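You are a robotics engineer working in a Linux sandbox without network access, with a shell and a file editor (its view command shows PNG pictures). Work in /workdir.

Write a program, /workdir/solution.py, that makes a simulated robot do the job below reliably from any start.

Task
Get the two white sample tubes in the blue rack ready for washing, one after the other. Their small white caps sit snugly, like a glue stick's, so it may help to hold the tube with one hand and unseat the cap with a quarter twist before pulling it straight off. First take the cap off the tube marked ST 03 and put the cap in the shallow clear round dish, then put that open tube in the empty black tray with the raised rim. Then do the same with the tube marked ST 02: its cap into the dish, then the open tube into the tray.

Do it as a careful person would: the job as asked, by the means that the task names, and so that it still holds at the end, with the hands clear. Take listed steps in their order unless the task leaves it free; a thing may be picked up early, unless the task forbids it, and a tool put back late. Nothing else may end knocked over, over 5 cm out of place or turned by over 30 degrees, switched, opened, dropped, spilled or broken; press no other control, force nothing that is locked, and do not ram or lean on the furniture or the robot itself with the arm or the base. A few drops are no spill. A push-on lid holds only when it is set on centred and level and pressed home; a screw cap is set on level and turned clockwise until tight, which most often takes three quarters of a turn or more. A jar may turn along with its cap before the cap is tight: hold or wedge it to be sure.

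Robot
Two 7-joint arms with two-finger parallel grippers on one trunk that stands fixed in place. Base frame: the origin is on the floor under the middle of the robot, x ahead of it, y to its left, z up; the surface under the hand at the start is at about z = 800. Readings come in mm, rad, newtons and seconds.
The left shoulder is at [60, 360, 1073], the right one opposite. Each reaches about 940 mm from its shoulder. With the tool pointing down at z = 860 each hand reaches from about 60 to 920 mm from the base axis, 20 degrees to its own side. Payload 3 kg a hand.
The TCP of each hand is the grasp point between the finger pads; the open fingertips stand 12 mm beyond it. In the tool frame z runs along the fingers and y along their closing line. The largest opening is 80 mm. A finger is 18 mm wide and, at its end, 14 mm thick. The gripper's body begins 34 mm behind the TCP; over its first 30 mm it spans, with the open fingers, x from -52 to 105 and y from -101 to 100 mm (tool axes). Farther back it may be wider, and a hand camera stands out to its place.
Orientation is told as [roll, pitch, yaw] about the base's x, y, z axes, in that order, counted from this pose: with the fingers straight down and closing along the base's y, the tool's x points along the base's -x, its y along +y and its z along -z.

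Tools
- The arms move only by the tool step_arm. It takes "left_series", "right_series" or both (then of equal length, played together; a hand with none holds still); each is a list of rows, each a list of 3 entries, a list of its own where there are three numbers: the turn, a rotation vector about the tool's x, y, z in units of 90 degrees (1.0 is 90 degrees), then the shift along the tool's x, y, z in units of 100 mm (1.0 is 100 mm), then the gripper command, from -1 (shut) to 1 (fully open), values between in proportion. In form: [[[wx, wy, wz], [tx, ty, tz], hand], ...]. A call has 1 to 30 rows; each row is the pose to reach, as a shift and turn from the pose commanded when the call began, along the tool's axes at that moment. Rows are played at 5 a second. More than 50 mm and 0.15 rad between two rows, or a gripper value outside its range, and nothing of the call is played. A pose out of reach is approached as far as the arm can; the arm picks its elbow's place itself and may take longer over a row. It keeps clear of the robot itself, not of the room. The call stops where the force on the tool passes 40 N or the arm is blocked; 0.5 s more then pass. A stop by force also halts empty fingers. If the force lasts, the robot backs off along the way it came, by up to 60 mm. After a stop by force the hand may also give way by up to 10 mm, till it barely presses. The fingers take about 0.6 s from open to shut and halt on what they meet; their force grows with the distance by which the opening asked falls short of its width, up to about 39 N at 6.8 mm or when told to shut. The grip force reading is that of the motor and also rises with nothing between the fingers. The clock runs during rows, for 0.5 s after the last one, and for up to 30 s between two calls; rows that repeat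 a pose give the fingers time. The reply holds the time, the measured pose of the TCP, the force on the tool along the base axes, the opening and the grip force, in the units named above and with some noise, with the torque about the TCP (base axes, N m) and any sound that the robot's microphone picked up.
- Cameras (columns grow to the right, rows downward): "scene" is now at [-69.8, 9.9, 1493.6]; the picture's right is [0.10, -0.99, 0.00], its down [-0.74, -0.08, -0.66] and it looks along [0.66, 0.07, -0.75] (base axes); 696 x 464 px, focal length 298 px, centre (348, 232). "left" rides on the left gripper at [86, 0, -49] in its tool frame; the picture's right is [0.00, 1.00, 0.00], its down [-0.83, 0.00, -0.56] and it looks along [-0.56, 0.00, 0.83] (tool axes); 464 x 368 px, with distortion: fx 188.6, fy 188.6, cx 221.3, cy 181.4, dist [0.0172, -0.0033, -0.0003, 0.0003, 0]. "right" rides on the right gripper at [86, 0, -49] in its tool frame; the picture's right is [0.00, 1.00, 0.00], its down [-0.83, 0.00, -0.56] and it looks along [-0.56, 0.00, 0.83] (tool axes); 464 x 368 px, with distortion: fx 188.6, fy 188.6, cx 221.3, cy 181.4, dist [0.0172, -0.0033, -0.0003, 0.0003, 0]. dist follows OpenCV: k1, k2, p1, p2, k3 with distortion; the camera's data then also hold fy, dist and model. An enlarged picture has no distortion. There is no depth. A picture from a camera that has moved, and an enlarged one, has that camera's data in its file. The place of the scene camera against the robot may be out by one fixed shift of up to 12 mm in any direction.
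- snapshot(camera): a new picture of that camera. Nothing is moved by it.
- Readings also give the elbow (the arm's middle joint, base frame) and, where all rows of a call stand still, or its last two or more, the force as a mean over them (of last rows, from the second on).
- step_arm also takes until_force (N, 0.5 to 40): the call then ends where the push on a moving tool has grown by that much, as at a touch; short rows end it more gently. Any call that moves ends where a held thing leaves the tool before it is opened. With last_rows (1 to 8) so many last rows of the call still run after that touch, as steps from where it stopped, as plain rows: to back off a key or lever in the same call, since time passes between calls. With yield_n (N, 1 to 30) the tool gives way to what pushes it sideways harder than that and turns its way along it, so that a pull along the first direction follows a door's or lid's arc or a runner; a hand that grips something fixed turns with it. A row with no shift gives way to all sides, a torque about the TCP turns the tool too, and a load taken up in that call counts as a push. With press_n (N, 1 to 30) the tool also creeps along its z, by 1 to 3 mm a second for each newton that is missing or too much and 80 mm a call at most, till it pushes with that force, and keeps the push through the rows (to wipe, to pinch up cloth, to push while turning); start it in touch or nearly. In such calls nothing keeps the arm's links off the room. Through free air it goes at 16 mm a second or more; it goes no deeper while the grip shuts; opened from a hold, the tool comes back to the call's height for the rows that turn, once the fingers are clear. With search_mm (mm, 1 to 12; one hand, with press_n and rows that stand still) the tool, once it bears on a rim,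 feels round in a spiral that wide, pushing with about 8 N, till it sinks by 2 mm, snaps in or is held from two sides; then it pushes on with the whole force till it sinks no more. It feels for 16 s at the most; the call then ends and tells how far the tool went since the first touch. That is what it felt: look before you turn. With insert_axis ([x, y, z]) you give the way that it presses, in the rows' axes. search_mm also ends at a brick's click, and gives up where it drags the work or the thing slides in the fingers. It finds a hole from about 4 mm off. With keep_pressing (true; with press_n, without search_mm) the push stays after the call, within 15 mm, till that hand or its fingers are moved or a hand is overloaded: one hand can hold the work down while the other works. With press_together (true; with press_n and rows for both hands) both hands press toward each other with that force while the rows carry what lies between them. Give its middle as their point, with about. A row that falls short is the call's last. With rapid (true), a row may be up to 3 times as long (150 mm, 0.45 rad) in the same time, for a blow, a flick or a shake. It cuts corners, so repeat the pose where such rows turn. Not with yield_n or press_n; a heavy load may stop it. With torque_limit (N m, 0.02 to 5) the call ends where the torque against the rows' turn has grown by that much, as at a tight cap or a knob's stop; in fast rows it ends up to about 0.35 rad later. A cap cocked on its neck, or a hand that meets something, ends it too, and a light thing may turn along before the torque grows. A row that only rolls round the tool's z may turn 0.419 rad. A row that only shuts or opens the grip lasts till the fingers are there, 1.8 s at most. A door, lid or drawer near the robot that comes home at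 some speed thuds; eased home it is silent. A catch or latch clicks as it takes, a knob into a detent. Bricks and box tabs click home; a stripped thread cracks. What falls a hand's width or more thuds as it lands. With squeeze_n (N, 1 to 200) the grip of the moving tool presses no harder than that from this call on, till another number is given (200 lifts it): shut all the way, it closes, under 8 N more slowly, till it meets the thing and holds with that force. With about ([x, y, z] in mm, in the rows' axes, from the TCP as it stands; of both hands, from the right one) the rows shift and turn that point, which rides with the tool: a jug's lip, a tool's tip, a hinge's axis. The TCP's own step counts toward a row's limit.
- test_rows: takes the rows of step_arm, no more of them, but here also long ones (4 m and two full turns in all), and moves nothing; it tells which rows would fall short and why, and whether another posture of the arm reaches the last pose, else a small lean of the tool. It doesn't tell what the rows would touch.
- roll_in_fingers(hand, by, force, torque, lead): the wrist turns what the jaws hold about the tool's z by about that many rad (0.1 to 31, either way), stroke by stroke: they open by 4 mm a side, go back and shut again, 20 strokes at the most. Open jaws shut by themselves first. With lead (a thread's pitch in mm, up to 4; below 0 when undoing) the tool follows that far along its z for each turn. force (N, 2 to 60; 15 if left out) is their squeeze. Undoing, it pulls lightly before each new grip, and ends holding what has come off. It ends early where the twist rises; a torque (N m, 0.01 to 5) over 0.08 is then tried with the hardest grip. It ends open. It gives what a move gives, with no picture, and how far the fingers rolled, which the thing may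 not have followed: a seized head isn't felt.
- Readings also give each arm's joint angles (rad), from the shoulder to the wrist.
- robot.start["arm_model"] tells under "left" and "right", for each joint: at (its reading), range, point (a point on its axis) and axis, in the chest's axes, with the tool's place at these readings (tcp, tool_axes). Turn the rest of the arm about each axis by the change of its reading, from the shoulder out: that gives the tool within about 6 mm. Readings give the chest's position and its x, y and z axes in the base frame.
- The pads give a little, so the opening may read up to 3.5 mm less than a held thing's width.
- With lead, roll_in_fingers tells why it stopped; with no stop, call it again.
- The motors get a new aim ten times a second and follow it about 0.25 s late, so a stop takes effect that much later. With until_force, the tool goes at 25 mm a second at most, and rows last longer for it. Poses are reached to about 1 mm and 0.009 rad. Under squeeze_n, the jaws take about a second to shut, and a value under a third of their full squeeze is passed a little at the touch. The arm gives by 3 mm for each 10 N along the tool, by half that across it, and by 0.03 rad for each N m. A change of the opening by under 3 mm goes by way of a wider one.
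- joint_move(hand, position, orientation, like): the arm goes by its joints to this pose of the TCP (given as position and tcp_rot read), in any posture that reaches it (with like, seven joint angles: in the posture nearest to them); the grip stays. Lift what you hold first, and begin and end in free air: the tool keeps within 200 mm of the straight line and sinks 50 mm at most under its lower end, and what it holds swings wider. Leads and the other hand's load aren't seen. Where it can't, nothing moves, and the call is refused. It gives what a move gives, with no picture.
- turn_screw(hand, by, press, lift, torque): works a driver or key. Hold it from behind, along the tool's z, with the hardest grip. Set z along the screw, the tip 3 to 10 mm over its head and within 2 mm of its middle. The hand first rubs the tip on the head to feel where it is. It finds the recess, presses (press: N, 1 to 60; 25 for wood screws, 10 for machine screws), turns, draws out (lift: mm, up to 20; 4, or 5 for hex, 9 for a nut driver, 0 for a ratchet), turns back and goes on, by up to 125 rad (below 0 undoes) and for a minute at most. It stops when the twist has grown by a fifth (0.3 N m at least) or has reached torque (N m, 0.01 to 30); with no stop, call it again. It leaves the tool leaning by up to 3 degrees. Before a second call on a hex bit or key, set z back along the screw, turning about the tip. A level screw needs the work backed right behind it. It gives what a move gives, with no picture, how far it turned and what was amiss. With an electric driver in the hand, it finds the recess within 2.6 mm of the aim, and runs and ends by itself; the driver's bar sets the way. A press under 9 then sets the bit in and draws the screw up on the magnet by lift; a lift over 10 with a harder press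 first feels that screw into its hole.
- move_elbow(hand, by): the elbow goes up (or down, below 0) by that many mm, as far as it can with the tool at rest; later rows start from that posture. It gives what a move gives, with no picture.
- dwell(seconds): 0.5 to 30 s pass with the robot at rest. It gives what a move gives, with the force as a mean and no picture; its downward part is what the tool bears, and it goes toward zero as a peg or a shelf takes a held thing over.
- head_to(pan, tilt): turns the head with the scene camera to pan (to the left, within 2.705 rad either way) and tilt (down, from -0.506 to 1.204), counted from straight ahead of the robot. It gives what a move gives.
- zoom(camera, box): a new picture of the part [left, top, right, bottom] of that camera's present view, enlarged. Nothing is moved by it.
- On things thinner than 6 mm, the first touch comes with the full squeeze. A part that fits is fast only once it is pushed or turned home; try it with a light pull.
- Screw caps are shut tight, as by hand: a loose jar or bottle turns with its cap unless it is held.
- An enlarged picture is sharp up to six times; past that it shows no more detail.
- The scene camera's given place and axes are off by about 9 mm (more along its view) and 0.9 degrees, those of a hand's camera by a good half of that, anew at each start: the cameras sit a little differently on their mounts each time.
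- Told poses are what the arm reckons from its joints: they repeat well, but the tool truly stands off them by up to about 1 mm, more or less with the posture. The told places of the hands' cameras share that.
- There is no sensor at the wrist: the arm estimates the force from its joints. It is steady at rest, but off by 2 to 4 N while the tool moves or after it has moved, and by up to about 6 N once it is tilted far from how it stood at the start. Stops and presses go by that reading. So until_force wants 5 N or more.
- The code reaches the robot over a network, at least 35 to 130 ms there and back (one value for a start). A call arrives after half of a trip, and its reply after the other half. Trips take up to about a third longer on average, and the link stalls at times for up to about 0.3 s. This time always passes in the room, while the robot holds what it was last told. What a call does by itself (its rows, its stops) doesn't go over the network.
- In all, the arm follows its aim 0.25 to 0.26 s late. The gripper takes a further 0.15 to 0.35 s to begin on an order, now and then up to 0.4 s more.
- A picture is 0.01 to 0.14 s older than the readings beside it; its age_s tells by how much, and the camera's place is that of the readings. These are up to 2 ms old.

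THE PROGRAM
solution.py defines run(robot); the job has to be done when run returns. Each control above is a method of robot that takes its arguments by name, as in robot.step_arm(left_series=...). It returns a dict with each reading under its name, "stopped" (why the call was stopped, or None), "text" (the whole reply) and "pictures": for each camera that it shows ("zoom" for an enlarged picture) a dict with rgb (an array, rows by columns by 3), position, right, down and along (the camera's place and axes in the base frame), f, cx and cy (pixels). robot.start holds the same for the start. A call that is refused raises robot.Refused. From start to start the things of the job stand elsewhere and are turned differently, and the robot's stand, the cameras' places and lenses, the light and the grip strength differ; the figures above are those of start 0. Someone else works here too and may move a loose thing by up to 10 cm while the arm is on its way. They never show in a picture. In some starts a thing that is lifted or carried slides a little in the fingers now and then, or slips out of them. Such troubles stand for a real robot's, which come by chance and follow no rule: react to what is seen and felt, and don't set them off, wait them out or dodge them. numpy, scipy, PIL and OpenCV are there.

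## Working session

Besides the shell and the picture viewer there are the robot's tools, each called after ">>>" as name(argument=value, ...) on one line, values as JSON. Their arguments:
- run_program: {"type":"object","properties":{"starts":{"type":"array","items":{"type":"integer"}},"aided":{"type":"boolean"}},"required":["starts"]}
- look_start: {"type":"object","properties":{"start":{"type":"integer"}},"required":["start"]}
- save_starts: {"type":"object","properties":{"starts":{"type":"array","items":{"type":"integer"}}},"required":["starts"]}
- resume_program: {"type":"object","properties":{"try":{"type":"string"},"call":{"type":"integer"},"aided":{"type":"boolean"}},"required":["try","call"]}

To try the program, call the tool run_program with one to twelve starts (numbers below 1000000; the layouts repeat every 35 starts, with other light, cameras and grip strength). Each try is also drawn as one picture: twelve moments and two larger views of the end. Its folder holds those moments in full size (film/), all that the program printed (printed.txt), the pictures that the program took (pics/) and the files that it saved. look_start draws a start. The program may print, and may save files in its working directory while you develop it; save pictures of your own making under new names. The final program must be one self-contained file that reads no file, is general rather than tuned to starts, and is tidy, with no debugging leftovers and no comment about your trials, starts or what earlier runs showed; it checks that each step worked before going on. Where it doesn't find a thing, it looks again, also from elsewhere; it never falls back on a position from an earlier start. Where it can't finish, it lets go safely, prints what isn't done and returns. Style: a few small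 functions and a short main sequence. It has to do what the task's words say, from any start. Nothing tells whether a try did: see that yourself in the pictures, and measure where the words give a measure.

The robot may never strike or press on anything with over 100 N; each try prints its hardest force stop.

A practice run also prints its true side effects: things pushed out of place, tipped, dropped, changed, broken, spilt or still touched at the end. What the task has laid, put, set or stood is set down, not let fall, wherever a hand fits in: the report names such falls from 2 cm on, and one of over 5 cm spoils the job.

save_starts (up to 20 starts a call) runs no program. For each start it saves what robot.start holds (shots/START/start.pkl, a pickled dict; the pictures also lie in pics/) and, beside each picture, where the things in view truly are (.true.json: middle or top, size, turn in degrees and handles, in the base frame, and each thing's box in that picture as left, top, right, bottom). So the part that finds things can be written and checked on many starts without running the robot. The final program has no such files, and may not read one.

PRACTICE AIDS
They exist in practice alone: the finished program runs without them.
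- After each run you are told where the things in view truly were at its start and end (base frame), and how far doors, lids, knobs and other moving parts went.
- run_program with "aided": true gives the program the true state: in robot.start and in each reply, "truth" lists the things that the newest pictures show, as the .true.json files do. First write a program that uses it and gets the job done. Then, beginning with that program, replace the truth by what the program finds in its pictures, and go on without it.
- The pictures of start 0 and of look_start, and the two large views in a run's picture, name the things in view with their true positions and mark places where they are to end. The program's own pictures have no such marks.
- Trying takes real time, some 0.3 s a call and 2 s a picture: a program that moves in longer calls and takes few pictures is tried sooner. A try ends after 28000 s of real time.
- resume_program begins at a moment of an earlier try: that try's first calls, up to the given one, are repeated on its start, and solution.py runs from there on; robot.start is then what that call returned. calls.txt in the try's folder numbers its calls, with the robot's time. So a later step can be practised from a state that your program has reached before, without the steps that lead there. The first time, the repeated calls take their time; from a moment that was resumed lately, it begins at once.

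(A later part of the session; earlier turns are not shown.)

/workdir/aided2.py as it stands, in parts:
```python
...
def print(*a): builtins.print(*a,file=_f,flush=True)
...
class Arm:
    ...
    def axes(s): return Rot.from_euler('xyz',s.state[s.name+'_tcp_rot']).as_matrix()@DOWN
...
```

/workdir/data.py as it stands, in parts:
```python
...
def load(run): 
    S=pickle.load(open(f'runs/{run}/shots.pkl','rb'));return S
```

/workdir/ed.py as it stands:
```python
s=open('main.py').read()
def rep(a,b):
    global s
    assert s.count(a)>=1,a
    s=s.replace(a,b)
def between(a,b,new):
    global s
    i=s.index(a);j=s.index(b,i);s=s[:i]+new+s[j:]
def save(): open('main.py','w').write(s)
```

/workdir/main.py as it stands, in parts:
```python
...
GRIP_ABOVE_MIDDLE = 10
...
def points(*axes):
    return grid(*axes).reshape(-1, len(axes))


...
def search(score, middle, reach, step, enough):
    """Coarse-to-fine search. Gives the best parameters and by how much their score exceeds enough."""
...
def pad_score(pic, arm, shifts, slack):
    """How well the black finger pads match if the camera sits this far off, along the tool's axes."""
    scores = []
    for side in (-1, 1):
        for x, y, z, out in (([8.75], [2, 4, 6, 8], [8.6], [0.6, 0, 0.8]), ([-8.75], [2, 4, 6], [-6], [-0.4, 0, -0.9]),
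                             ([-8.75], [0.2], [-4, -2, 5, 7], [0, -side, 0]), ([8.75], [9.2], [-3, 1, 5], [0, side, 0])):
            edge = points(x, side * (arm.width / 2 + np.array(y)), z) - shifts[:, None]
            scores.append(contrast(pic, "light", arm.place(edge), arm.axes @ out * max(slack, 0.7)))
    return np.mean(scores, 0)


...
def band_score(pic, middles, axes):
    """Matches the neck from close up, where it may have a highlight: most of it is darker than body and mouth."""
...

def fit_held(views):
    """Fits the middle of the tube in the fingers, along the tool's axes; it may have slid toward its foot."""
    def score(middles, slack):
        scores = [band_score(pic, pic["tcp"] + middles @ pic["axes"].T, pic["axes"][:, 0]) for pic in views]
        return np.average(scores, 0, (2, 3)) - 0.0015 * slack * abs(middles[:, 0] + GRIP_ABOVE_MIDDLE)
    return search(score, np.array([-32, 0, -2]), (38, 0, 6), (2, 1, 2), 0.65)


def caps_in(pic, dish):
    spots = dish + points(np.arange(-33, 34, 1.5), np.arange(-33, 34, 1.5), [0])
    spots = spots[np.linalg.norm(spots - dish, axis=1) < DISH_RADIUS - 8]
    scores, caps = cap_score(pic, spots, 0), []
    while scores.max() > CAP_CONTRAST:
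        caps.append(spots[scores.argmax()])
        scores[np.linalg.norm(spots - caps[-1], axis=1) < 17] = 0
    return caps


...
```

View /workdir/v/c.png

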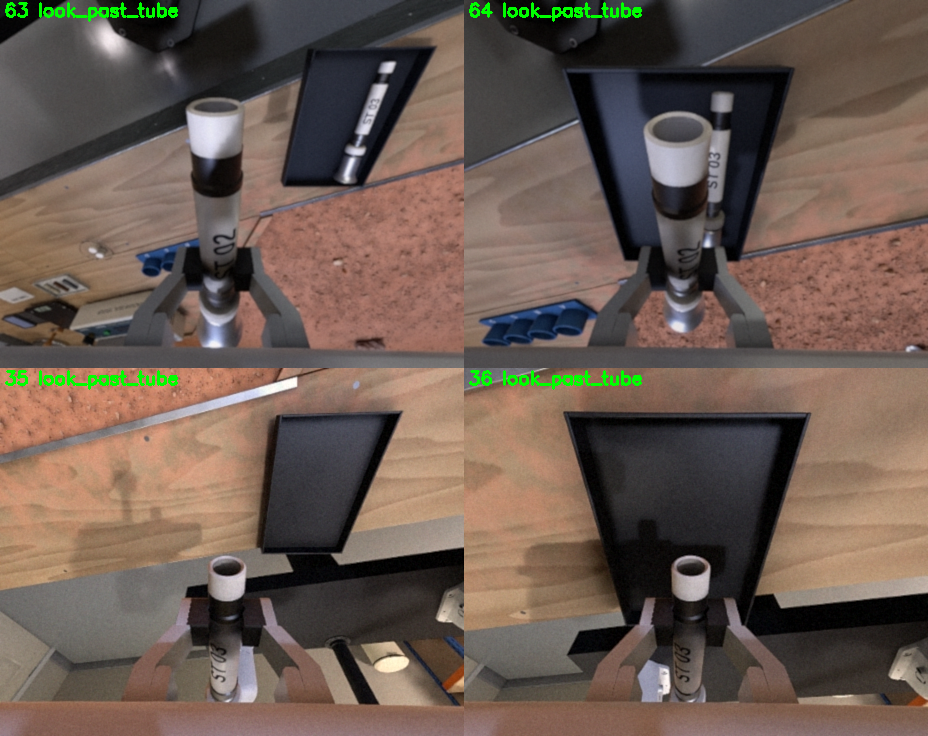

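```bash
cd /workdir && python3 - <<'EOF'
from ed import *
between('def fit_held(views):','def caps_in(','''def fit_held(earlier, latest):
    """Fits the middle of the held tube, along the tool's axes. It may slide toward its foot, even between views."""
    def match(pic, middles):
        return band_score(pic, pic["tcp"] + middles @ pic["axes"].T, pic["axes"][:, 0])

    def score(middles, slack):
        before = np.max([match(earlier, middles + [slid, 0, 0]) - 0.005 * slid for slid in (0, 5, 10, 15)], 0)
        return 0.4 * before + 0.6 * match(latest, middles) - 0.0015 * slack * abs(middles[:, 0] + GRIP_ABOVE_MIDDLE)
    return search(score, np.array([-32, 0, -2]), (38, 0, 6), (2, 1, 2), 0.65)


''')
rep('fit_held(views)','fit_held(*views)')
between('        for x, y, z, out in (([8.75]','            edge = points(x, side','''        for x, y, z, out in (([8.75], [2, 4, 6, 8], [8.6], [0.6, 0, 0.8]),
                             ([-8.75], [2, 4, 6], [-6], [-0.4, 0, -0.9]),
                             ([-8.75], [0.2], [-4, -2, 5, 7], [0, -side, 0]),
                             ([8.75], [9.2], [-3, 1, 5], [0, side, 0])):
''')
save()
EOF
awk 'length>120{print FILENAME": "FNR": "length}' main.py
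python3 - <<'EOF'
import ast,re
src=open('/workdir/main.py').read();t=ast.parse(src)
names=[n.name for n in ast.walk(t) if isinstance(n,(ast.FunctionDef,ast.ClassDef))]
names+=[x.id for n in t.body if isinstance(n,ast.Assign) for g in n.targets for x in ast.walk(g) if isinstance(x,ast.Name)]
names+=['partial','cycle','cv2','ndimage','Rotation']
print('unused:',[n for n in set(names) if len(re.findall(r'\b'+n+r'\b',src))<2])
for f in ast.walk(t):
    if isinstance(f,ast.FunctionDef):
        st={x.id for x in ast.walk(f) if isinstance(x,ast.Name) and isinstance(x.ctx,ast.Store)}|{a.arg for a in f.args.args}
        ld={x.id for x in ast.walk(f) if isinstance(x,ast.Name) and isinstance(x.ctx,ast.Load)}
        u=st-ld-{'_','self'}
        if u: print(f.name,u)
EOF
grep -n "truth\|open(\|pickle\|print(" main.py; cp main.py main_v12.py; cp main.py solution.py
```

```text
unused: ['run']
895:            print(f"Stopped: {trouble}. Not done:", "; ".join(name for name, _ in steps[index:]))
898:        print("Not done: take the hands clear")
```

>>> run_program(starts=[196,197,198,199])

```text
start 196: the program ran to its end; ended at 330 s after 224 calls; force stops 0; side effects: none; picture: runs/060_start196/film.png
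truly, at the start (base frame, mm): sample tube middle [684.0, -164.0, 903.0], turned -105.0 degrees; petri dish middle [434.0, -248.0, 807.0], turned -24.0 degrees; black tube tray top [451.0, 35.0, 802.0], turned 21.0 degrees; sample tube middle [684.0, -98.0, 903.0], turned -80.0 degrees; tube cap middle [684.0, -164.0, 995.0], turned -105.0 degrees; tube cap middle [684.0, -98.0, 995.0], turned -80.0 degrees; grey rock core middle [695.0, -501.0, 809.0], turned -90.0 degrees; brown rock core middle [695.0, -541.0, 809.0], turned -90.0 degrees; white core tray middle [695.0, -540.0, 806.0], turned -90.0 degrees; cream rock core middle [695.0, -581.0, 809.0], turned -90.0 degrees; tester power switch middle [886.0, -303.0, 891.0], turned to -0.0 degrees (shut 0.0, open 18.0); green test button middle [888.0, -460.0, 890.0], slid to -0.0 (shut 0.0, open 4.0)
truly, at the end (base frame, mm): sample tube middle [422.0, 27.0, 817.0], turned 22.0 degrees; petri dish middle [434.0, -248.0, 807.0], turned -24.0 degrees; black tube tray top [451.0, 35.0, 802.0], turned 21.0 degrees; sample tube middle [482.0, 51.0, 817.0], turned 19.0 degrees; tube cap middle [448.0, -246.0, 812.0], turned -89.0 degrees; tube cap middle [423.0, -245.0, 812.0], turned -133.0 degrees; crust crumb middle [655.0, 259.0, 804.0], turned -71.0 degrees
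truly, parts that move: tester power switch turns from 0 (shut) to 18 (open) degrees: -0 at the start, -0 to -0 on the way, -0 at the end; green test button slides from 0 (shut) to 4 (open) mm: -0 at the start, -0 to -0 on the way, -0 at the end; tester lid turns from 0 (shut) to 100 (open) degrees: -0 at the start, -0 to -0 on the way, -0 at the end

start 197: the program ran to its end; ended at 403 s after 269 calls; force stops 0; side effects: none; picture: runs/060_start197/film.png
truly, at the start (base frame, mm): sample tube middle [734.0, -114.0, 903.0], turned -105.0 degrees; petri dish middle [599.0, -318.0, 807.0], turned -19.0 degrees; black tube tray top [523.0, 241.0, 802.0], turned 13.0 degrees; sample tube middle [734.0, -48.0, 903.0], turned -80.0 degrees; tube cap middle [734.0, -114.0, 995.0], turned -105.0 degrees; tube cap middle [734.0, -48.0, 995.0], turned -80.0 degrees; black tube tray middle [523.0, 241.0, 812.0], turned 13.0 degrees; crust crumb middle [719.0, 337.0, 804.0], turned -37.0 degrees
truly, at the end (base frame, mm): sample tube middle [488.0, 236.0, 817.0], turned 6.0 degrees; petri dish middle [599.0, -320.0, 807.0], turned -19.0 degrees; black tube tray top [523.0, 241.0, 802.0], turned 13.0 degrees; sample tube middle [554.0, 251.0, 817.0], turned 12.0 degrees; black tube tray middle [523.0, 241.0, 812.0], turned 13.0 degrees; tube cap middle [584.0, -318.0, 812.0], turned -68.0 degrees; tube cap middle [615.0, -320.0, 812.0], turned -93.0 degrees
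truly, parts that move: tester power switch turns from 0 (shut) to 18 (open) degrees: -0 at the start, -0 to -0 on the way, -0 at the end; green test button slides from 0 (shut) to 4 (open) mm: -0 at the start, -0 to -0 on the way, -0 at the end; tester lid turns from 0 (shut) to 100 (open) degrees: -0 at the start, -0 to -0 on the way, -0 at the end; vent valve turns from 0 (shut) to 90 (open) degrees: 0 at the start, 0 to 0 on the way, 0 at the end

start 198: the program ran to its end; ended at 339 s after 223 calls; force stops 0; side effects: none; picture: runs/060_start198/film.png
truly, at the start (base frame, mm): sample tube middle [734.0, -164.0, 903.0], turned -105.0 degrees; petri dish middle [478.0, -237.0, 807.0], turned -120.0 degrees; black tube tray top [522.0, 254.0, 802.0], turned -133.0 degrees; sample tube middle [734.0, -98.0, 903.0], turned -80.0 degrees; tube cap middle [734.0, -164.0, 995.0], turned -105.0 degrees; tube cap middle [734.0, -98.0, 995.0], turned -80.0 degrees; black tube tray middle [522.0, 254.0, 812.0], turned -133.0 degrees; blue tube rack middle [730.0, -65.0, 819.0], turned -90.0 degrees
truly, at the end (base frame, mm): sample tube middle [539.0, 277.0, 817.0], turned 48.0 degrees; petri dish middle [479.0, -238.0, 807.0], turned -120.0 degrees; black tube tray top [522.0, 254.0, 802.0], turned -133.0 degrees; sample tube middle [499.0, 235.0, 817.0], turned 45.0 degrees; black tube tray middle [522.0, 254.0, 812.0], turned -133.0 degrees; tube cap middle [497.0, -236.0, 812.0], turned -91.0 degrees; tube cap middle [471.0, -235.0, 812.0], turned -135.0 degrees
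truly, parts that move: tester power switch turns from 0 (shut) to 18 (open) degrees: -0 at the start, -0 to -0 on the way, -0 at the end; green test button slides from 0 (shut) to 4 (open) mm: -0 at the start, -0 to -0 on the way, -0 at the end; tester lid turns from 0 (shut) to 100 (open) degrees: -0 at the start, -0 to -0 on the way, -0 at the end; vent valve turns from 0 (shut) to 90 (open) degrees: 0 at the start, 0 to 0 on the way, 0 at the end

start 199: the program ran to its end; ended at 332 s after 223 calls; force stops 0; side effects: none; picture: runs/060_start199/film.png
truly, at the start (base frame, mm): sample tube middle [634.0, -164.0, 903.0], turned -105.0 degrees; petri dish middle [385.0, -401.0, 807.0], turned 131.0 degrees; black tube tray top [424.0, 190.0, 802.0], turned -150.0 degrees; sample tube middle [634.0, -98.0, 903.0], turned -80.0 degrees; tube cap middle [634.0, -164.0, 995.0], turned -105.0 degrees; tube cap middle [634.0, -98.0, 995.0], turned -80.0 degrees; tester power switch middle [836.0, -303.0, 891.0], turned to -0.0 degrees (shut 0.0, open 18.0); green test button middle [838.0, -460.0, 890.0], slid to -0.0 (shut 0.0, open 4.0); black tube tray middle [424.0, 190.0, 812.0], turned -150.0 degrees; grey rock core middle [645.0, -501.0, 809.0], turned -90.0 degrees; vent valve middle [838.0, -530.0, 902.0], turned to 0.0 degrees (shut 0.0, open 90.0); brown rock core middle [645.0, -541.0, 809.0], turned -90.0 degrees; white core tray middle [645.0, -540.0, 806.0], turned -90.0 degrees; tester lid middle [950.0, -420.0, 945.0], turned to -0.0 degrees (shut 0.0, open 100.0); blue tube rack middle [630.0, -65.0, 819.0], turned -90.0 degrees; cream rock core middle [645.0, -581.0, 809.0], turned -90.0 degrees
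truly, at the end (base frame, mm): sample tube middle [396.0, 175.0, 817.0], turned 32.0 degrees; petri dish middle [385.0, -401.0, 807.0], turned 131.0 degrees; black tube tray top [424.0, 190.0, 802.0], turned -150.0 degrees; sample tube middle [452.0, 209.0, 817.0], turned 29.0 degrees; tube cap middle [404.0, -398.0, 812.0], turned -90.0 degrees; tube cap middle [376.0, -398.0, 812.0], turned -135.0 degrees; crust crumb middle [654.0, 371.0, 804.0], turned 0.0 degrees; crust crumb middle [619.0, 287.0, 804.0], turned -37.0 degrees; crust crumb middle [657.0, 415.0, 804.0], turned -38.0 degrees; crust crumb middle [605.0, 259.0, 804.0], turned -71.0 degrees; black tube tray middle [424.0, 190.0, 812.0], turned -150.0 degrees; crust crumb middle [684.0, 298.0, 804.0], turned 28.0 degrees; crust crumb middle [664.0, 262.0, 803.0], turned 82.0 degrees
truly, parts that move: tester power switch turns from 0 (shut) to 18 (open) degrees: -0 at the start, -0 to -0 on the way, -0 at the end; green test button slides from 0 (shut) to 4 (open) mm: -0 at the start, -0 to -0 on the way, -0 at the end; vent valve turns from 0 (shut) to 90 (open) degrees: 0 at the start, 0 to 0 on the way, 0 at the end; tester lid turns from 0 (shut) to 100 (open) degrees: -0 at the start, -0 to -0 on the way, -0 at the end
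```

```bash
cd /workdir && cmp main.py solution.py; cat runs/060_start19*/printed.txt | head; ls runs/060_start197; sed -n 45,135p runs/060_start197/calls.txt | cut -c1-170
```

```text
calls.txt
film
film.png
pics
printed.txt
solution.py
45 52.4 s step_arm
46 52.5 s snapshot
47 52.6 s zoom
48 53.7 s step_arm
49 55.5 s step_arm
50 58.6 s joint_move
51 59.7 s head_to
52 59.8 s snapshot
53 61.0 s head_to
54 61.1 s snapshot
55 66.1 s joint_move
56 67.1 s step_arm
57 67.2 s snapshot
58 74.8 s step_arm
59 74.9 s snapshot
60 75.0 s zoom
61 79.0 s step_arm
62 79.1 s snapshot
63 79.2 s zoom
64 81.5 s step_arm
65 82.9 s step_arm
66 84.3 s step_arm
67 86.7 s step_arm
68 87.8 s step_arm
69 89.8 s step_arm
70 91.4 s step_arm
71 95.2 s step_arm
72 97.8 s step_arm
73 99.0 s step_arm
74 100.1 s step_arm
75 101.3 s step_arm
76 102.5 s step_arm
77 103.7 s step_arm
78 104.9 s step_arm
79 106.1 s step_arm
80 107.3 s step_arm
81 108.5 s step_arm
82 109.3 s step_arm
83 110.8 s step_arm
84 111.6 s step_arm
85 113.0 s step_arm
86 114.8 s step_arm
87 115.6 s step_arm
88 119.6 s step_arm
89 121.2 s step_arm
90 123.0 s step_arm
91 126.1 s joint_move
92 127.2 s head_to
93 127.3 s snapshot
94 131.9 s joint_move
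95 132.9 s step_arm
96 133.0 s snapshot
97 140.7 s step_arm
98 140.7 s snapshot
99 140.8 s zoom
100 144.8 s step_arm
101 144.9 s snapshot
102 145.0 s zoom
103 147.3 s step_arm
104 148.7 s step_arm
105 149.7 s step_arm
106 152.1 s step_arm
107 153.3 s step_arm
108 155.1 s step_arm
109 156.5 s step_arm
110 160.3 s step_arm
111 162.9 s step_arm
112 164.1 s step_arm
113 165.3 s step_arm
114 166.5 s step_arm
115 167.7 s step_arm
116 168.9 s step_arm
117 170.1 s step_arm
118 172.0 s step_arm
119 173.6 s step_arm
120 174.4 s step_arm
121 175.8 s step_arm
122 177.6 s step_arm
123 179.3 s step_arm
124 181.1 s step_arm
125 185.0 s step_arm
126 189.0 s step_arm
127 189.1 s snapshot
128 189.2 s zoom
129 190.6 s step_arm
130 192.6 s step_arm
131 192.7 s snapshot
132 195.4 s step_arm
133 198.3 s step_arm
134 198.4 s snapshot
135 198.5 s zoom
```

View /workdir/runs/060_start197/film.png

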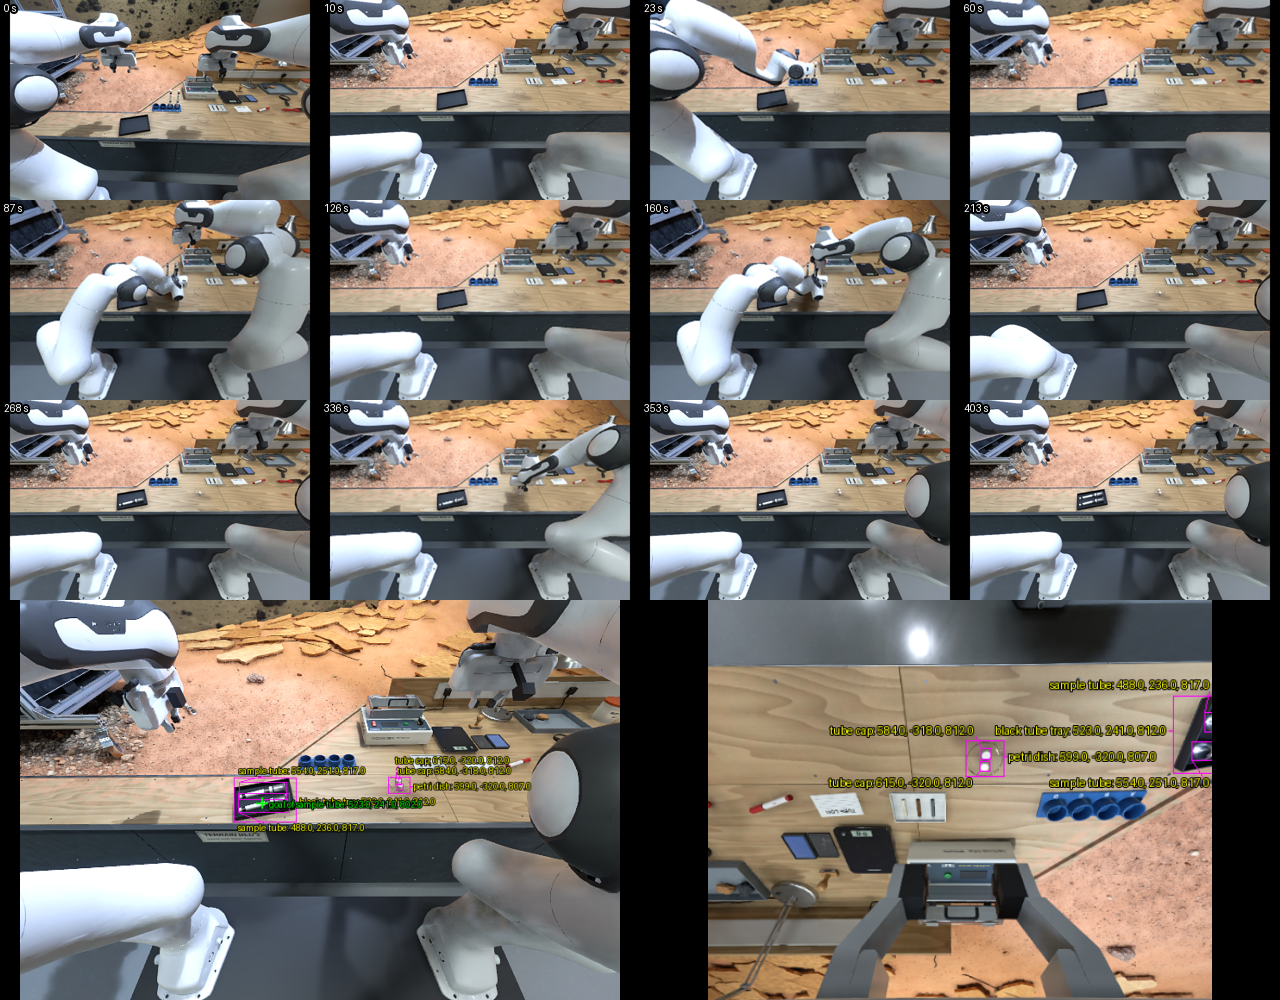

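>>> run_program(starts=[25,26,27,28,29,30,31,32,33,34])

```text
start 25: the program ran to its end; ended at 332 s after 230 calls; force stops 0; side effects: none; picture: runs/061_start25/film.png
truly, at the start (base frame, mm): sample tube middle [734.0, -164.0, 903.0], turned -105.0 degrees; petri dish middle [602.0, -477.0, 807.0], turned 113.0 degrees; black tube tray top [521.0, 364.0, 802.0], turned 9.0 degrees; sample tube middle [734.0, -98.0, 903.0], turned -80.0 degrees; tube cap middle [734.0, -164.0, 995.0], turned -105.0 degrees; tube cap middle [734.0, -98.0, 995.0], turned -80.0 degrees; tester power switch middle [936.0, -303.0, 891.0], turned to -0.0 degrees (shut 0.0, open 18.0); grey rock core middle [745.0, -501.0, 809.0], turned -90.0 degrees; brown rock core middle [745.0, -541.0, 809.0], turned -90.0 degrees; blue tube rack middle [730.0, -65.0, 819.0], turned -90.0 degrees
truly, at the end (base frame, mm): sample tube middle [484.0, 358.0, 817.0], turned 8.0 degrees; petri dish middle [602.0, -473.0, 807.0], turned 113.0 degrees; black tube tray top [521.0, 364.0, 802.0], turned 9.0 degrees; sample tube middle [555.0, 369.0, 817.0], turned 7.0 degrees; black tube tray middle [521.0, 364.0, 812.0], turned 9.0 degrees; tube cap middle [589.0, -470.0, 812.0], turned -134.0 degrees; tube cap middle [619.0, -475.0, 812.0], turned -81.0 degrees
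truly, parts that move: tester power switch turns from 0 (shut) to 18 (open) degrees: -0 at the start, -0 to -0 on the way, -0 at the end; green test button slides from 0 (shut) to 4 (open) mm: -0 at the start, -0 to -0 on the way, -0 at the end; tester lid turns from 0 (shut) to 100 (open) degrees: -0 at the start, -0 to -0 on the way, -0 at the end; vent valve turns from 0 (shut) to 90 (open) degrees: 0 at the start, 0 to 0 on the way, 0 at the end; bench scale tare button slides from 0 (shut) to 2 (open) mm: -0 at the start, -0 to -0 on the way, -0 at the end

start 26: the program ran to its end; ended at 345 s after 223 calls; force stops 0; side effects: none; picture: runs/061_start26/film.png
truly, at the start (base frame, mm): sample tube middle [734.0, -114.0, 903.0], turned -105.0 degrees; petri dish middle [514.0, -185.0, 807.0], turned -141.0 degrees; black tube tray top [535.0, 314.0, 802.0], turned -151.0 degrees; sample tube middle [734.0, -48.0, 903.0], turned -80.0 degrees; tube cap middle [734.0, -114.0, 995.0], turned -105.0 degrees; tube cap middle [734.0, -48.0, 995.0], turned -80.0 degrees; crust crumb middle [719.0, 337.0, 804.0], turned -37.0 degrees; black tube tray middle [535.0, 314.0, 812.0], turned -151.0 degrees; crust crumb middle [784.0, 348.0, 804.0], turned 28.0 degrees; crust crumb middle [754.0, 421.0, 804.0], turned 0.0 degrees; blue tube rack middle [730.0, -15.0, 819.0], turned -90.0 degrees; crust crumb middle [757.0, 465.0, 804.0], turned -38.0 degrees; tester power switch middle [936.0, -253.0, 891.0], turned to -0.0 degrees (shut 0.0, open 18.0)
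truly, at the end (base frame, mm): sample tube middle [509.0, 298.0, 817.0], turned 29.0 degrees; petri dish middle [514.0, -185.0, 807.0], turned -141.0 degrees; black tube tray top [535.0, 314.0, 802.0], turned -151.0 degrees; sample tube middle [571.0, 331.0, 817.0], turned 26.0 degrees; black tube tray middle [535.0, 314.0, 812.0], turned -151.0 degrees
truly, parts that move: tester power switch turns from 0 (shut) to 18 (open) degrees: -0 at the start, -0 to -0 on the way, -0 at the end; green test button slides from 0 (shut) to 4 (open) mm: -0 at the start, -0 to -0 on the way, -0 at the end; tester lid turns from 0 (shut) to 100 (open) degrees: -0 at the start, -0 to -0 on the way, -0 at the end; vent valve turns from 0 (shut) to 90 (open) degrees: 0 at the start, 0 to 0 on the way, 0 at the end

start 27: the program ran to its end; ended at 335 s after 224 calls; force stops 0; side effects: none; picture: runs/061_start27/film.png
truly, at the start (base frame, mm): sample tube middle [684.0, -164.0, 903.0], turned -105.0 degrees; petri dish middle [489.0, -36.0, 807.0], turned 67.0 degrees; black tube tray top [436.0, 220.0, 802.0], turned -178.0 degrees; sample tube middle [684.0, -98.0, 903.0], turned -80.0 degrees; tube cap middle [684.0, -164.0, 995.0], turned -105.0 degrees; tube cap middle [684.0, -98.0, 995.0], turned -80.0 degrees; black tube tray middle [436.0, 220.0, 812.0], turned -178.0 degrees
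truly, at the end (base frame, mm): sample tube middle [405.0, 218.0, 817.0], turned 3.0 degrees; petri dish middle [489.0, -36.0, 807.0], turned 67.0 degrees; black tube tray top [436.0, 220.0, 802.0], turned -178.0 degrees; sample tube middle [472.0, 219.0, 817.0], turned 0.0 degrees; black tube tray middle [436.0, 220.0, 812.0], turned -178.0 degrees; crust crumb middle [669.0, 287.0, 804.0], turned -37.0 degrees; crust crumb middle [655.0, 259.0, 804.0], turned -71.0 degrees
truly, parts that move: tester power switch turns from 0 (shut) to 18 (open) degrees: -0 at the start, -0 to -0 on the way, -0 at the end; green test button slides from 0 (shut) to 4 (open) mm: -0 at the start, -0 to -0 on the way, -0 at the end; tester lid turns from 0 (shut) to 100 (open) degrees: -0 at the start, -0 to -0 on the way, -0 at the end; vent valve turns from 0 (shut) to 90 (open) degrees: 0 at the start, 0 to 0 on the way, 0 at the end

start 28: the program ran to its end; ended at 325 s after 222 calls; force stops 0; side effects: none; picture: runs/061_start28/film.png
truly, at the start (base frame, mm): sample tube middle [734.0, -164.0, 903.0], turned -105.0 degrees; petri dish middle [460.0, -356.0, 807.0], turned -112.0 degrees; black tube tray top [527.0, 5.0, 802.0], turned 103.0 degrees; sample tube middle [734.0, -98.0, 903.0], turned -80.0 degrees; tube cap middle [734.0, -98.0, 995.0], turned -80.0 degrees; tube cap middle [734.0, -164.0, 995.0], turned -105.0 degrees; black tube tray middle [527.0, 5.0, 812.0], turned 103.0 degrees; blue tube rack middle [730.0, -65.0, 819.0], turned -90.0 degrees
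truly, at the end (base frame, mm): sample tube middle [517.0, 38.0, 817.0], turned -76.0 degrees; petri dish middle [461.0, -354.0, 807.0], turned -111.0 degrees; black tube tray top [527.0, 5.0, 802.0], turned 103.0 degrees; sample tube middle [532.0, -27.0, 817.0], turned -77.0 degrees; tube cap middle [476.0, -351.0, 812.0], turned -90.0 degrees; tube cap middle [451.0, -352.0, 812.0], turned -135.0 degrees
truly, parts that move: tester power switch turns from 0 (shut) to 18 (open) degrees: -0 at the start, -0 to -0 on the way, -0 at the end; green test button slides from 0 (shut) to 4 (open) mm: -0 at the start, -0 to -0 on the way, -0 at the end; tester lid turns from 0 (shut) to 100 (open) degrees: -0 at the start, -0 to -0 on the way, -0 at the end

start 29: the program ran to its end; ended at 344 s after 229 calls; force stops 1, the hardest at 40 N; side effects: none; picture: runs/061_start29/film.png
truly, at the start (base frame, mm): sample tube middle [734.0, -114.0, 903.0], turned -105.0 degrees; petri dish middle [606.0, -282.0, 807.0], turned -71.0 degrees; black tube tray top [498.0, 341.0, 802.0], turned -89.0 degrees; sample tube middle [734.0, -48.0, 903.0], turned -80.0 degrees; tube cap middle [734.0, -114.0, 995.0], turned -105.0 degrees; tube cap middle [734.0, -48.0, 995.0], turned -80.0 degrees; crust crumb middle [719.0, 337.0, 804.0], turned -37.0 degrees; black tube tray middle [498.0, 341.0, 812.0], turned -89.0 degrees; crust crumb middle [784.0, 348.0, 804.0], turned 28.0 degrees
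truly, at the end (base frame, mm): sample tube middle [500.0, 376.0, 817.0], turned -91.0 degrees; petri dish middle [606.0, -283.0, 807.0], turned -71.0 degrees; black tube tray top [498.0, 341.0, 802.0], turned -89.0 degrees; sample tube middle [494.0, 309.0, 817.0], turned -91.0 degrees; black tube tray middle [498.0, 341.0, 812.0], turned -89.0 degrees; tube cap middle [597.0, -279.0, 812.0], turned -135.0 degrees; tube cap middle [623.0, -281.0, 812.0], turned -92.0 degrees
truly, parts that move: tester power switch turns from 0 (shut) to 18 (open) degrees: -0 at the start, -0 to -0 on the way, -0 at the end; green test button slides from 0 (shut) to 4 (open) mm: -0 at the start, -0 to -0 on the way, -0 at the end; tester lid turns from 0 (shut) to 100 (open) degrees: -0 at the start, -0 to -0 on the way, -0 at the end; vent valve turns from 0 (shut) to 90 (open) degrees: 0 at the start, 0 to 0 on the way, 0 at the end

start 30: the program ran to its end; ended at 345 s after 230 calls; force stops 0; side effects: none; picture: runs/061_start30/film.png
truly, at the start (base frame, mm): sample tube middle [734.0, -114.0, 903.0], turned -105.0 degrees; petri dish middle [455.0, -75.0, 807.0], turned 49.0 degrees; black tube tray top [499.0, 462.0, 802.0], turned 14.0 degrees; sample tube middle [734.0, -48.0, 903.0], turned -80.0 degrees; tube cap middle [734.0, -114.0, 995.0], turned -105.0 degrees; tube cap middle [734.0, -48.0, 995.0], turned -80.0 degrees; black tube tray middle [499.0, 462.0, 812.0], turned 14.0 degrees; grey rock core middle [745.0, -451.0, 809.0], turned -90.0 degrees; crust crumb middle [784.0, 348.0, 804.0], turned 28.0 degrees
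truly, at the end (base frame, mm): sample tube middle [461.0, 450.0, 817.0], turned 16.0 degrees; petri dish middle [455.0, -75.0, 807.0], turned 49.0 degrees; black tube tray top [499.0, 462.0, 802.0], turned 14.0 degrees; sample tube middle [532.0, 471.0, 817.0], turned 14.0 degrees; black tube tray middle [499.0, 462.0, 812.0], turned 14.0 degrees
truly, parts that move: tester power switch turns from 0 (shut) to 18 (open) degrees: -0 at the start, -0 to -0 on the way, -0 at the end; green test button slides from 0 (shut) to 4 (open) mm: -0 at the start, -0 to -0 on the way, -0 at the end; tester lid turns from 0 (shut) to 100 (open) degrees: -0 at the start, -0 to -0 on the way, -0 at the end

start 31: the program ran to its end; ended at 346 s after 222 calls; force stops 0; side effects: none; picture: runs/061_start31/film.png
truly, at the start (base frame, mm): sample tube middle [634.0, -114.0, 903.0], turned -105.0 degrees; petri dish middle [395.0, -156.0, 807.0], turned -34.0 degrees; black tube tray top [413.0, 240.0, 802.0], turned -115.0 degrees; sample tube middle [634.0, -48.0, 903.0], turned -80.0 degrees; tube cap middle [634.0, -114.0, 995.0], turned -105.0 degrees; tube cap middle [634.0, -48.0, 995.0], turned -80.0 degrees; crust crumb middle [619.0, 337.0, 804.0], turned -37.0 degrees; crust crumb middle [684.0, 348.0, 804.0], turned 28.0 degrees; black tube tray middle [413.0, 240.0, 812.0], turned -115.0 degrees
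truly, at the end (base frame, mm): sample tube middle [424.0, 275.0, 817.0], turned -116.0 degrees; petri dish middle [395.0, -156.0, 807.0], turned -34.0 degrees; black tube tray top [413.0, 240.0, 802.0], turned -115.0 degrees; sample tube middle [397.0, 218.0, 817.0], turned -116.0 degrees; black tube tray middle [413.0, 240.0, 812.0], turned -115.0 degrees; grey rock core middle [645.0, -451.0, 809.0], turned -90.0 degrees
truly, parts that move: tester power switch turns from 0 (shut) to 18 (open) degrees: -0 at the start, -0 to -0 on the way, -0 at the end; green test button slides from 0 (shut) to 4 (open) mm: -0 at the start, -0 to -0 on the way, -0 at the end; tester lid turns from 0 (shut) to 100 (open) degrees: -0 at the start, -0 to -0 on the way, -0 at the end; vent valve turns from 0 (shut) to 90 (open) degrees: 0 at the start, 0 to 0 on the way, 0 at the end

start 32: the program ran to its end; ended at 337 s after 220 calls; force stops 0; side effects: none; picture: runs/061_start32/film.png
truly, at the start (base frame, mm): sample tube middle [634.0, -114.0, 903.0], turned -105.0 degrees; petri dish middle [390.0, -350.0, 807.0], turned -150.0 degrees; black tube tray top [460.0, 124.0, 802.0], turned -18.0 degrees; sample tube middle [634.0, -48.0, 903.0], turned -80.0 degrees; tube cap middle [634.0, -114.0, 995.0], turned -105.0 degrees; tube cap middle [634.0, -48.0, 995.0], turned -80.0 degrees; tester power switch middle [836.0, -253.0, 891.0], turned to -0.0 degrees (shut 0.0, open 18.0); black tube tray middle [460.0, 124.0, 812.0], turned -18.0 degrees; green test button middle [838.0, -410.0, 890.0], slid to -0.0 (shut 0.0, open 4.0); grey rock core middle [645.0, -451.0, 809.0], turned -90.0 degrees; vent valve middle [838.0, -480.0,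 902.0], turned to 0.0 degrees (shut 0.0, open 90.0); brown rock core middle [645.0, -491.0, 809.0], turned -90.0 degrees; white core tray middle [645.0, -490.0, 806.0], turned -90.0 degrees; tester lid middle [950.0, -370.0, 945.0], turned to -0.0 degrees (shut 0.0, open 100.0); blue tube rack middle [630.0, -15.0, 819.0], turned -90.0 degrees
truly, at the end (base frame, mm): sample tube middle [424.0, 138.0, 817.0], turned -15.0 degrees; petri dish middle [390.0, -350.0, 807.0], turned -150.0 degrees; black tube tray top [460.0, 124.0, 802.0], turned -18.0 degrees; sample tube middle [499.0, 113.0, 817.0], turned -20.0 degrees; tube cap middle [404.0, -347.0, 812.0], turned -91.0 degrees; tube cap middle [378.0, -345.0, 812.0], turned -138.0 degrees; grey rock core middle [645.0, -451.0, 809.0], turned -90.0 degrees
truly, parts that move: tester power switch turns from 0 (shut) to 18 (open) degrees: -0 at the start, -0 to -0 on the way, -0 at the end; green test button slides from 0 (shut) to 4 (open) mm: -0 at the start, -0 to -0 on the way, -0 at the end; vent valve turns from 0 (shut) to 90 (open) degrees: 0 at the start, 0 to 0 on the way, 0 at the end; tester lid turns from 0 (shut) to 100 (open) degrees: -0 at the start, -0 to -0 on the way, -0 at the end

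start 33: the program ran to its end; ended at 329 s after 228 calls; force stops 0; side effects: none; picture: runs/061_start33/film.png
truly, at the start (base frame, mm): sample tube middle [734.0, -164.0, 903.0], turned -105.0 degrees; petri dish middle [561.0, -417.0, 807.0], turned -144.0 degrees; black tube tray top [509.0, 322.0, 802.0], turned 142.0 degrees; sample tube middle [734.0, -98.0, 903.0], turned -80.0 degrees; tube cap middle [734.0, -164.0, 995.0], turned -105.0 degrees; tube cap middle [734.0, -98.0, 995.0], turned -80.0 degrees; crust crumb middle [719.0, 287.0, 804.0], turned -37.0 degrees; crust crumb middle [784.0, 298.0, 804.0], turned 28.0 degrees; black tube tray middle [509.0, 322.0, 812.0], turned 142.0 degrees; crust crumb middle [757.0, 415.0, 804.0], turned -38.0 degrees
truly, at the end (base frame, mm): sample tube middle [477.0, 343.0, 817.0], turned -37.0 degrees; petri dish middle [561.0, -418.0, 807.0], turned -144.0 degrees; black tube tray top [509.0, 322.0, 802.0], turned 142.0 degrees; sample tube middle [537.0, 298.0, 817.0], turned -38.0 degrees; black tube tray middle [509.0, 322.0, 812.0], turned 142.0 degrees; tube cap middle [550.0, -414.0, 812.0], turned -130.0 degrees; tube cap middle [579.0, -413.0, 812.0], turned -101.0 degrees
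truly, parts that move: tester power switch turns from 0 (shut) to 18 (open) degrees: -0 at the start, -0 to -0 on the way, -0 at the end; green test button slides from 0 (shut) to 4 (open) mm: -0 at the start, -0 to -0 on the way, -0 at the end; tester lid turns from 0 (shut) to 100 (open) degrees: -0 at the start, -0 to -0 on the way, -0 at the end; vent valve turns from 0 (shut) to 90 (open) degrees: 0 at the start, 0 to 0 on the way, 0 at the end

start 34: the program ran to its end; ended at 337 s after 223 calls; force stops 0; side effects: none; picture: runs/061_start34/film.png
truly, at the start (base frame, mm): sample tube middle [734.0, -164.0, 903.0], turned -105.0 degrees; petri dish middle [562.0, -445.0, 807.0], turned 131.0 degrees; black tube tray top [508.0, 44.0, 802.0], turned -163.0 degrees; sample tube middle [734.0, -98.0, 903.0], turned -80.0 degrees; tube cap middle [734.0, -98.0, 995.0], turned -80.0 degrees; black tube tray middle [508.0, 44.0, 812.0], turned -163.0 degrees; tube cap middle [734.0, -164.0, 995.0], turned -105.0 degrees
truly, at the end (base frame, mm): sample tube middle [479.0, 35.0, 817.0], turned 17.0 degrees; petri dish middle [561.0, -446.0, 807.0], turned 131.0 degrees; black tube tray top [508.0, 44.0, 802.0], turned -163.0 degrees; sample tube middle [542.0, 51.0, 817.0], turned 15.0 degrees; tube cap middle [548.0, -444.0, 812.0], turned -136.0 degrees; tube cap middle [574.0, -441.0, 812.0], turned -88.0 degrees
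truly, parts that move: tester power switch turns from 0 (shut) to 18 (open) degrees: -0 at the start, -0 to -0 on the way, -0 at the end; green test button slides from 0 (shut) to 4 (open) mm: -0 at the start, -0 to -0 on the way, -0 at the end; tester lid turns from 0 (shut) to 100 (open) degrees: -0 at the start, -0 to -0 on the way, -0 at the end; vent valve turns from 0 (shut) to 90 (open) degrees: 0 at the start, 0 to 0 on the way, 0 at the end; bench scale tare button slides from 0 (shut) to 2 (open) mm: -0 at the start, -0 to -0 on the way, -0 at the end
```

```bash
cd /workdir && wc -c runs/061_*/printed.txt | tail -11; cmp solution.py runs/061_start25/solution.py && echo same; ls runs/061_start26/pics | grep png | tr '\n' ' '; echo; ls runs/061_start26/film; cat runs/061_start26/pics/$(ls runs/061_start26/pics | grep json | tail -1) | head -c 600
```

```text
0 runs/061_start25/printed.txt
0 runs/061_start26/printed.txt
0 runs/061_start27/printed.txt
0 runs/061_start28/printed.txt
0 runs/061_start29/printed.txt
0 runs/061_start30/printed.txt
0 runs/061_start31/printed.txt
0 runs/061_start32/printed.txt
0 runs/061_start33/printed.txt
0 runs/061_start34/printed.txt
0 total
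same
000_left.png 000_right.png 000_scene.png 001_left.png 002_zoom.png 003_right.png 004_zoom.png 009_scene.png 010_scene.png 011_zoom.png 012_scene.png 013_zoom.png 014_scene.png 015_zoom.png 016_scene.png 017_zoom.png 018_scene.png 019_zoom.png 020_scene.png 021_zoom.png 022_scene.png 023_zoom.png 024_scene.png 025_zoom.png 027_scene.png 031_left.png 034_left.png 035_zoom.png 038_left.png 039_zoom.png 042_left.png 043_zoom.png 045_left.png 046_zoom.png 049_left.png 050_zoom.png 052_left.png 053_zoom.png 060_scene.png 062_scene.png 066_left.png 069_left.png 070_zoom.png 072_left.png 073_zoom.png 103_right.png 104_zoom.png 107_right.png 111_right.png 112_zoom.png 115_right.png 116_zoom.png 121_right.png 122_zoom.png 125_scene.png 127_scene.png 129_scene.png 132_left.png 135_left.png 136_zoom.png 138_left.png 139_zoom.png 148_left.png 152_left.png 159_left.png 162_scene.png 164_scene.png 167_left.png 170_left.png 171_zoom.png 173_left.png 174_zoom.png 199_right.png 200_zoom.png 203_right.png 207_right.png 208_zoom.png 211_right.png 212_zoom.png 216_right.png 217_zoom.png 220_scene.png 222_scene.png 224_scene.png 227_left.png 229_left.png 230_zoom.png 233_left.png 234_zoom.png 242_left.png 246_left.png 252_left.png 
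00_0s.png
01_9s.png
02_18s.png
03_41s.png
04_67s.png
05_94s.png
06_137s.png
07_153s.png
08_207s.png
09_262s.png
10_313s.png
11_345s.png
{"position": [518.0, 415.8, 1103.9], "right": [0.8773, 0.48, 0.0007], "down": [0.3809, -0.6969, 0.6076], "along": [0.2921, -0.5329, -0.7942], "f": 188.6, "cx": 221.3, "cy": 181.4, "fy": 188.6, "dist": [0.0172, -0.0033, -0.0003, 0.0003, 0], "model": "radial", "age_s": 0.048}
```

```bash
cd /workdir && python3 -c "
from PIL import Image
ims=[Image.open(f'runs/061_start{s}/film.png').crop((0,600,1280,1000)) for s in (26,27,30,31)]
c=Image.new('RGB',(1280,1600))
for i,m in enumerate(ims): c.paste(m,(0,400*i))
c.save('v/ends.png')"
```

```text
(no output)
```

View /workdir/v/ends.png

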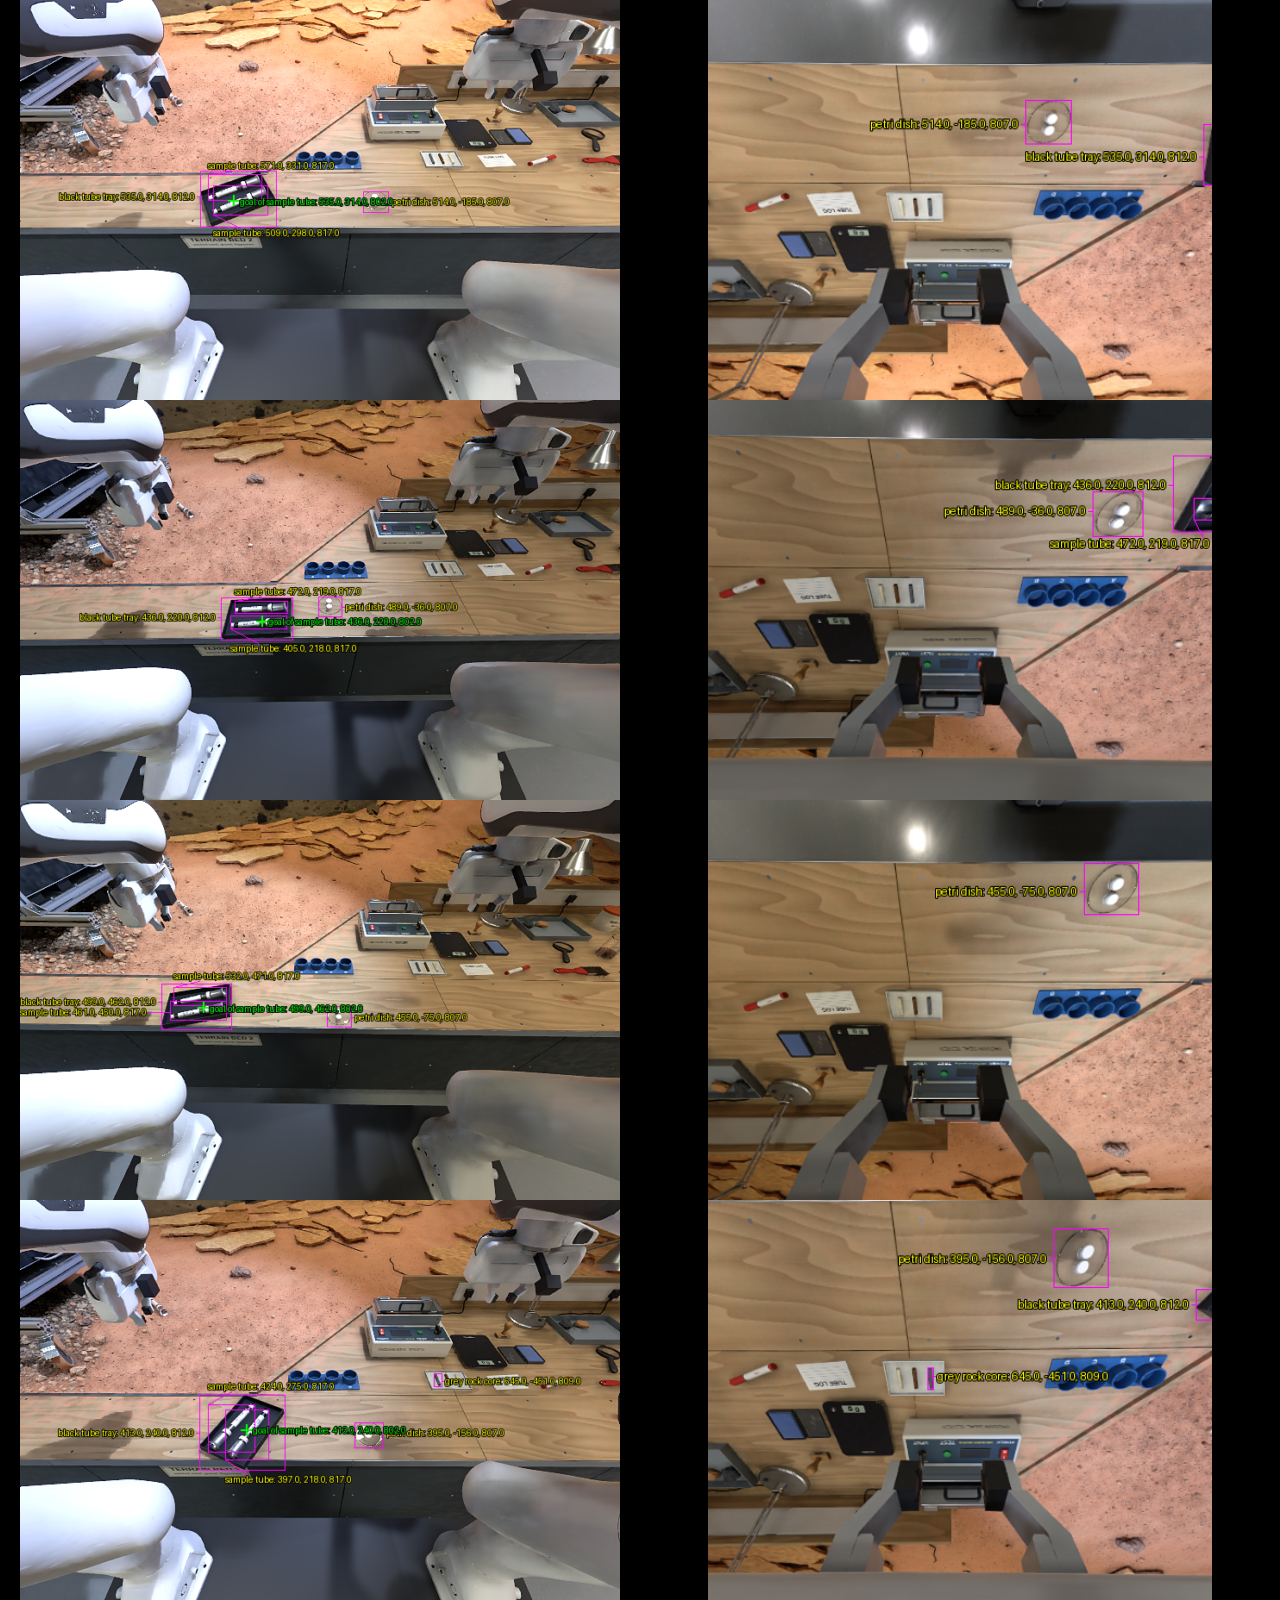

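```bash
cd /workdir && python3 - <<'EOF'
import glob,json
from PIL import Image,ImageDraw
ds=sorted(glob.glob('runs/061_*'))+sorted(glob.glob('runs/060_*'))
c=Image.new('RGB',(7*240,2*480))
for i,d in enumerate(ds):
    for f in sorted(glob.glob(d+'/pics/*_left.json')):
        j=json.load(open(f))
        if j['along'][2]<-0.75 and j['position'][2]<1000: break
    m=Image.open(f[:-4]+'png').convert('RGB').crop((160,50,280,290)).resize((240,480),Image.LANCZOS).point(lambda v:int(255*(v/255)**.6))
    ImageDraw.Draw(m).text((4,4),d[9:]+' '+f.split('/')[-1][:3],fill=(0,255,0));c.paste(m,(i%7*240,i//7*480))
c.save('v/order.png')
EOF
grep -v "step_arm$\|snapshot$\|zoom$\|head_to$\|joint_move$" runs/061_start29/calls.txt | head; grep -c dwell runs/06[01]_*/calls.txt | tr '\n' ' '; cmp main.py solution.py && echo final-identical
```

```text
runs/060_start196/calls.txt:0 runs/060_start197/calls.txt:0 runs/060_start198/calls.txt:0 runs/060_start199/calls.txt:0 runs/061_start25/calls.txt:0 runs/061_start26/calls.txt:0 runs/061_start27/calls.txt:0 runs/061_start28/calls.txt:0 runs/061_start29/calls.txt:0 runs/061_start30/calls.txt:0 runs/061_start31/calls.txt:0 runs/061_start32/calls.txt:0 runs/061_start33/calls.txt:0 runs/061_start34/calls.txt:0 final-identical
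```

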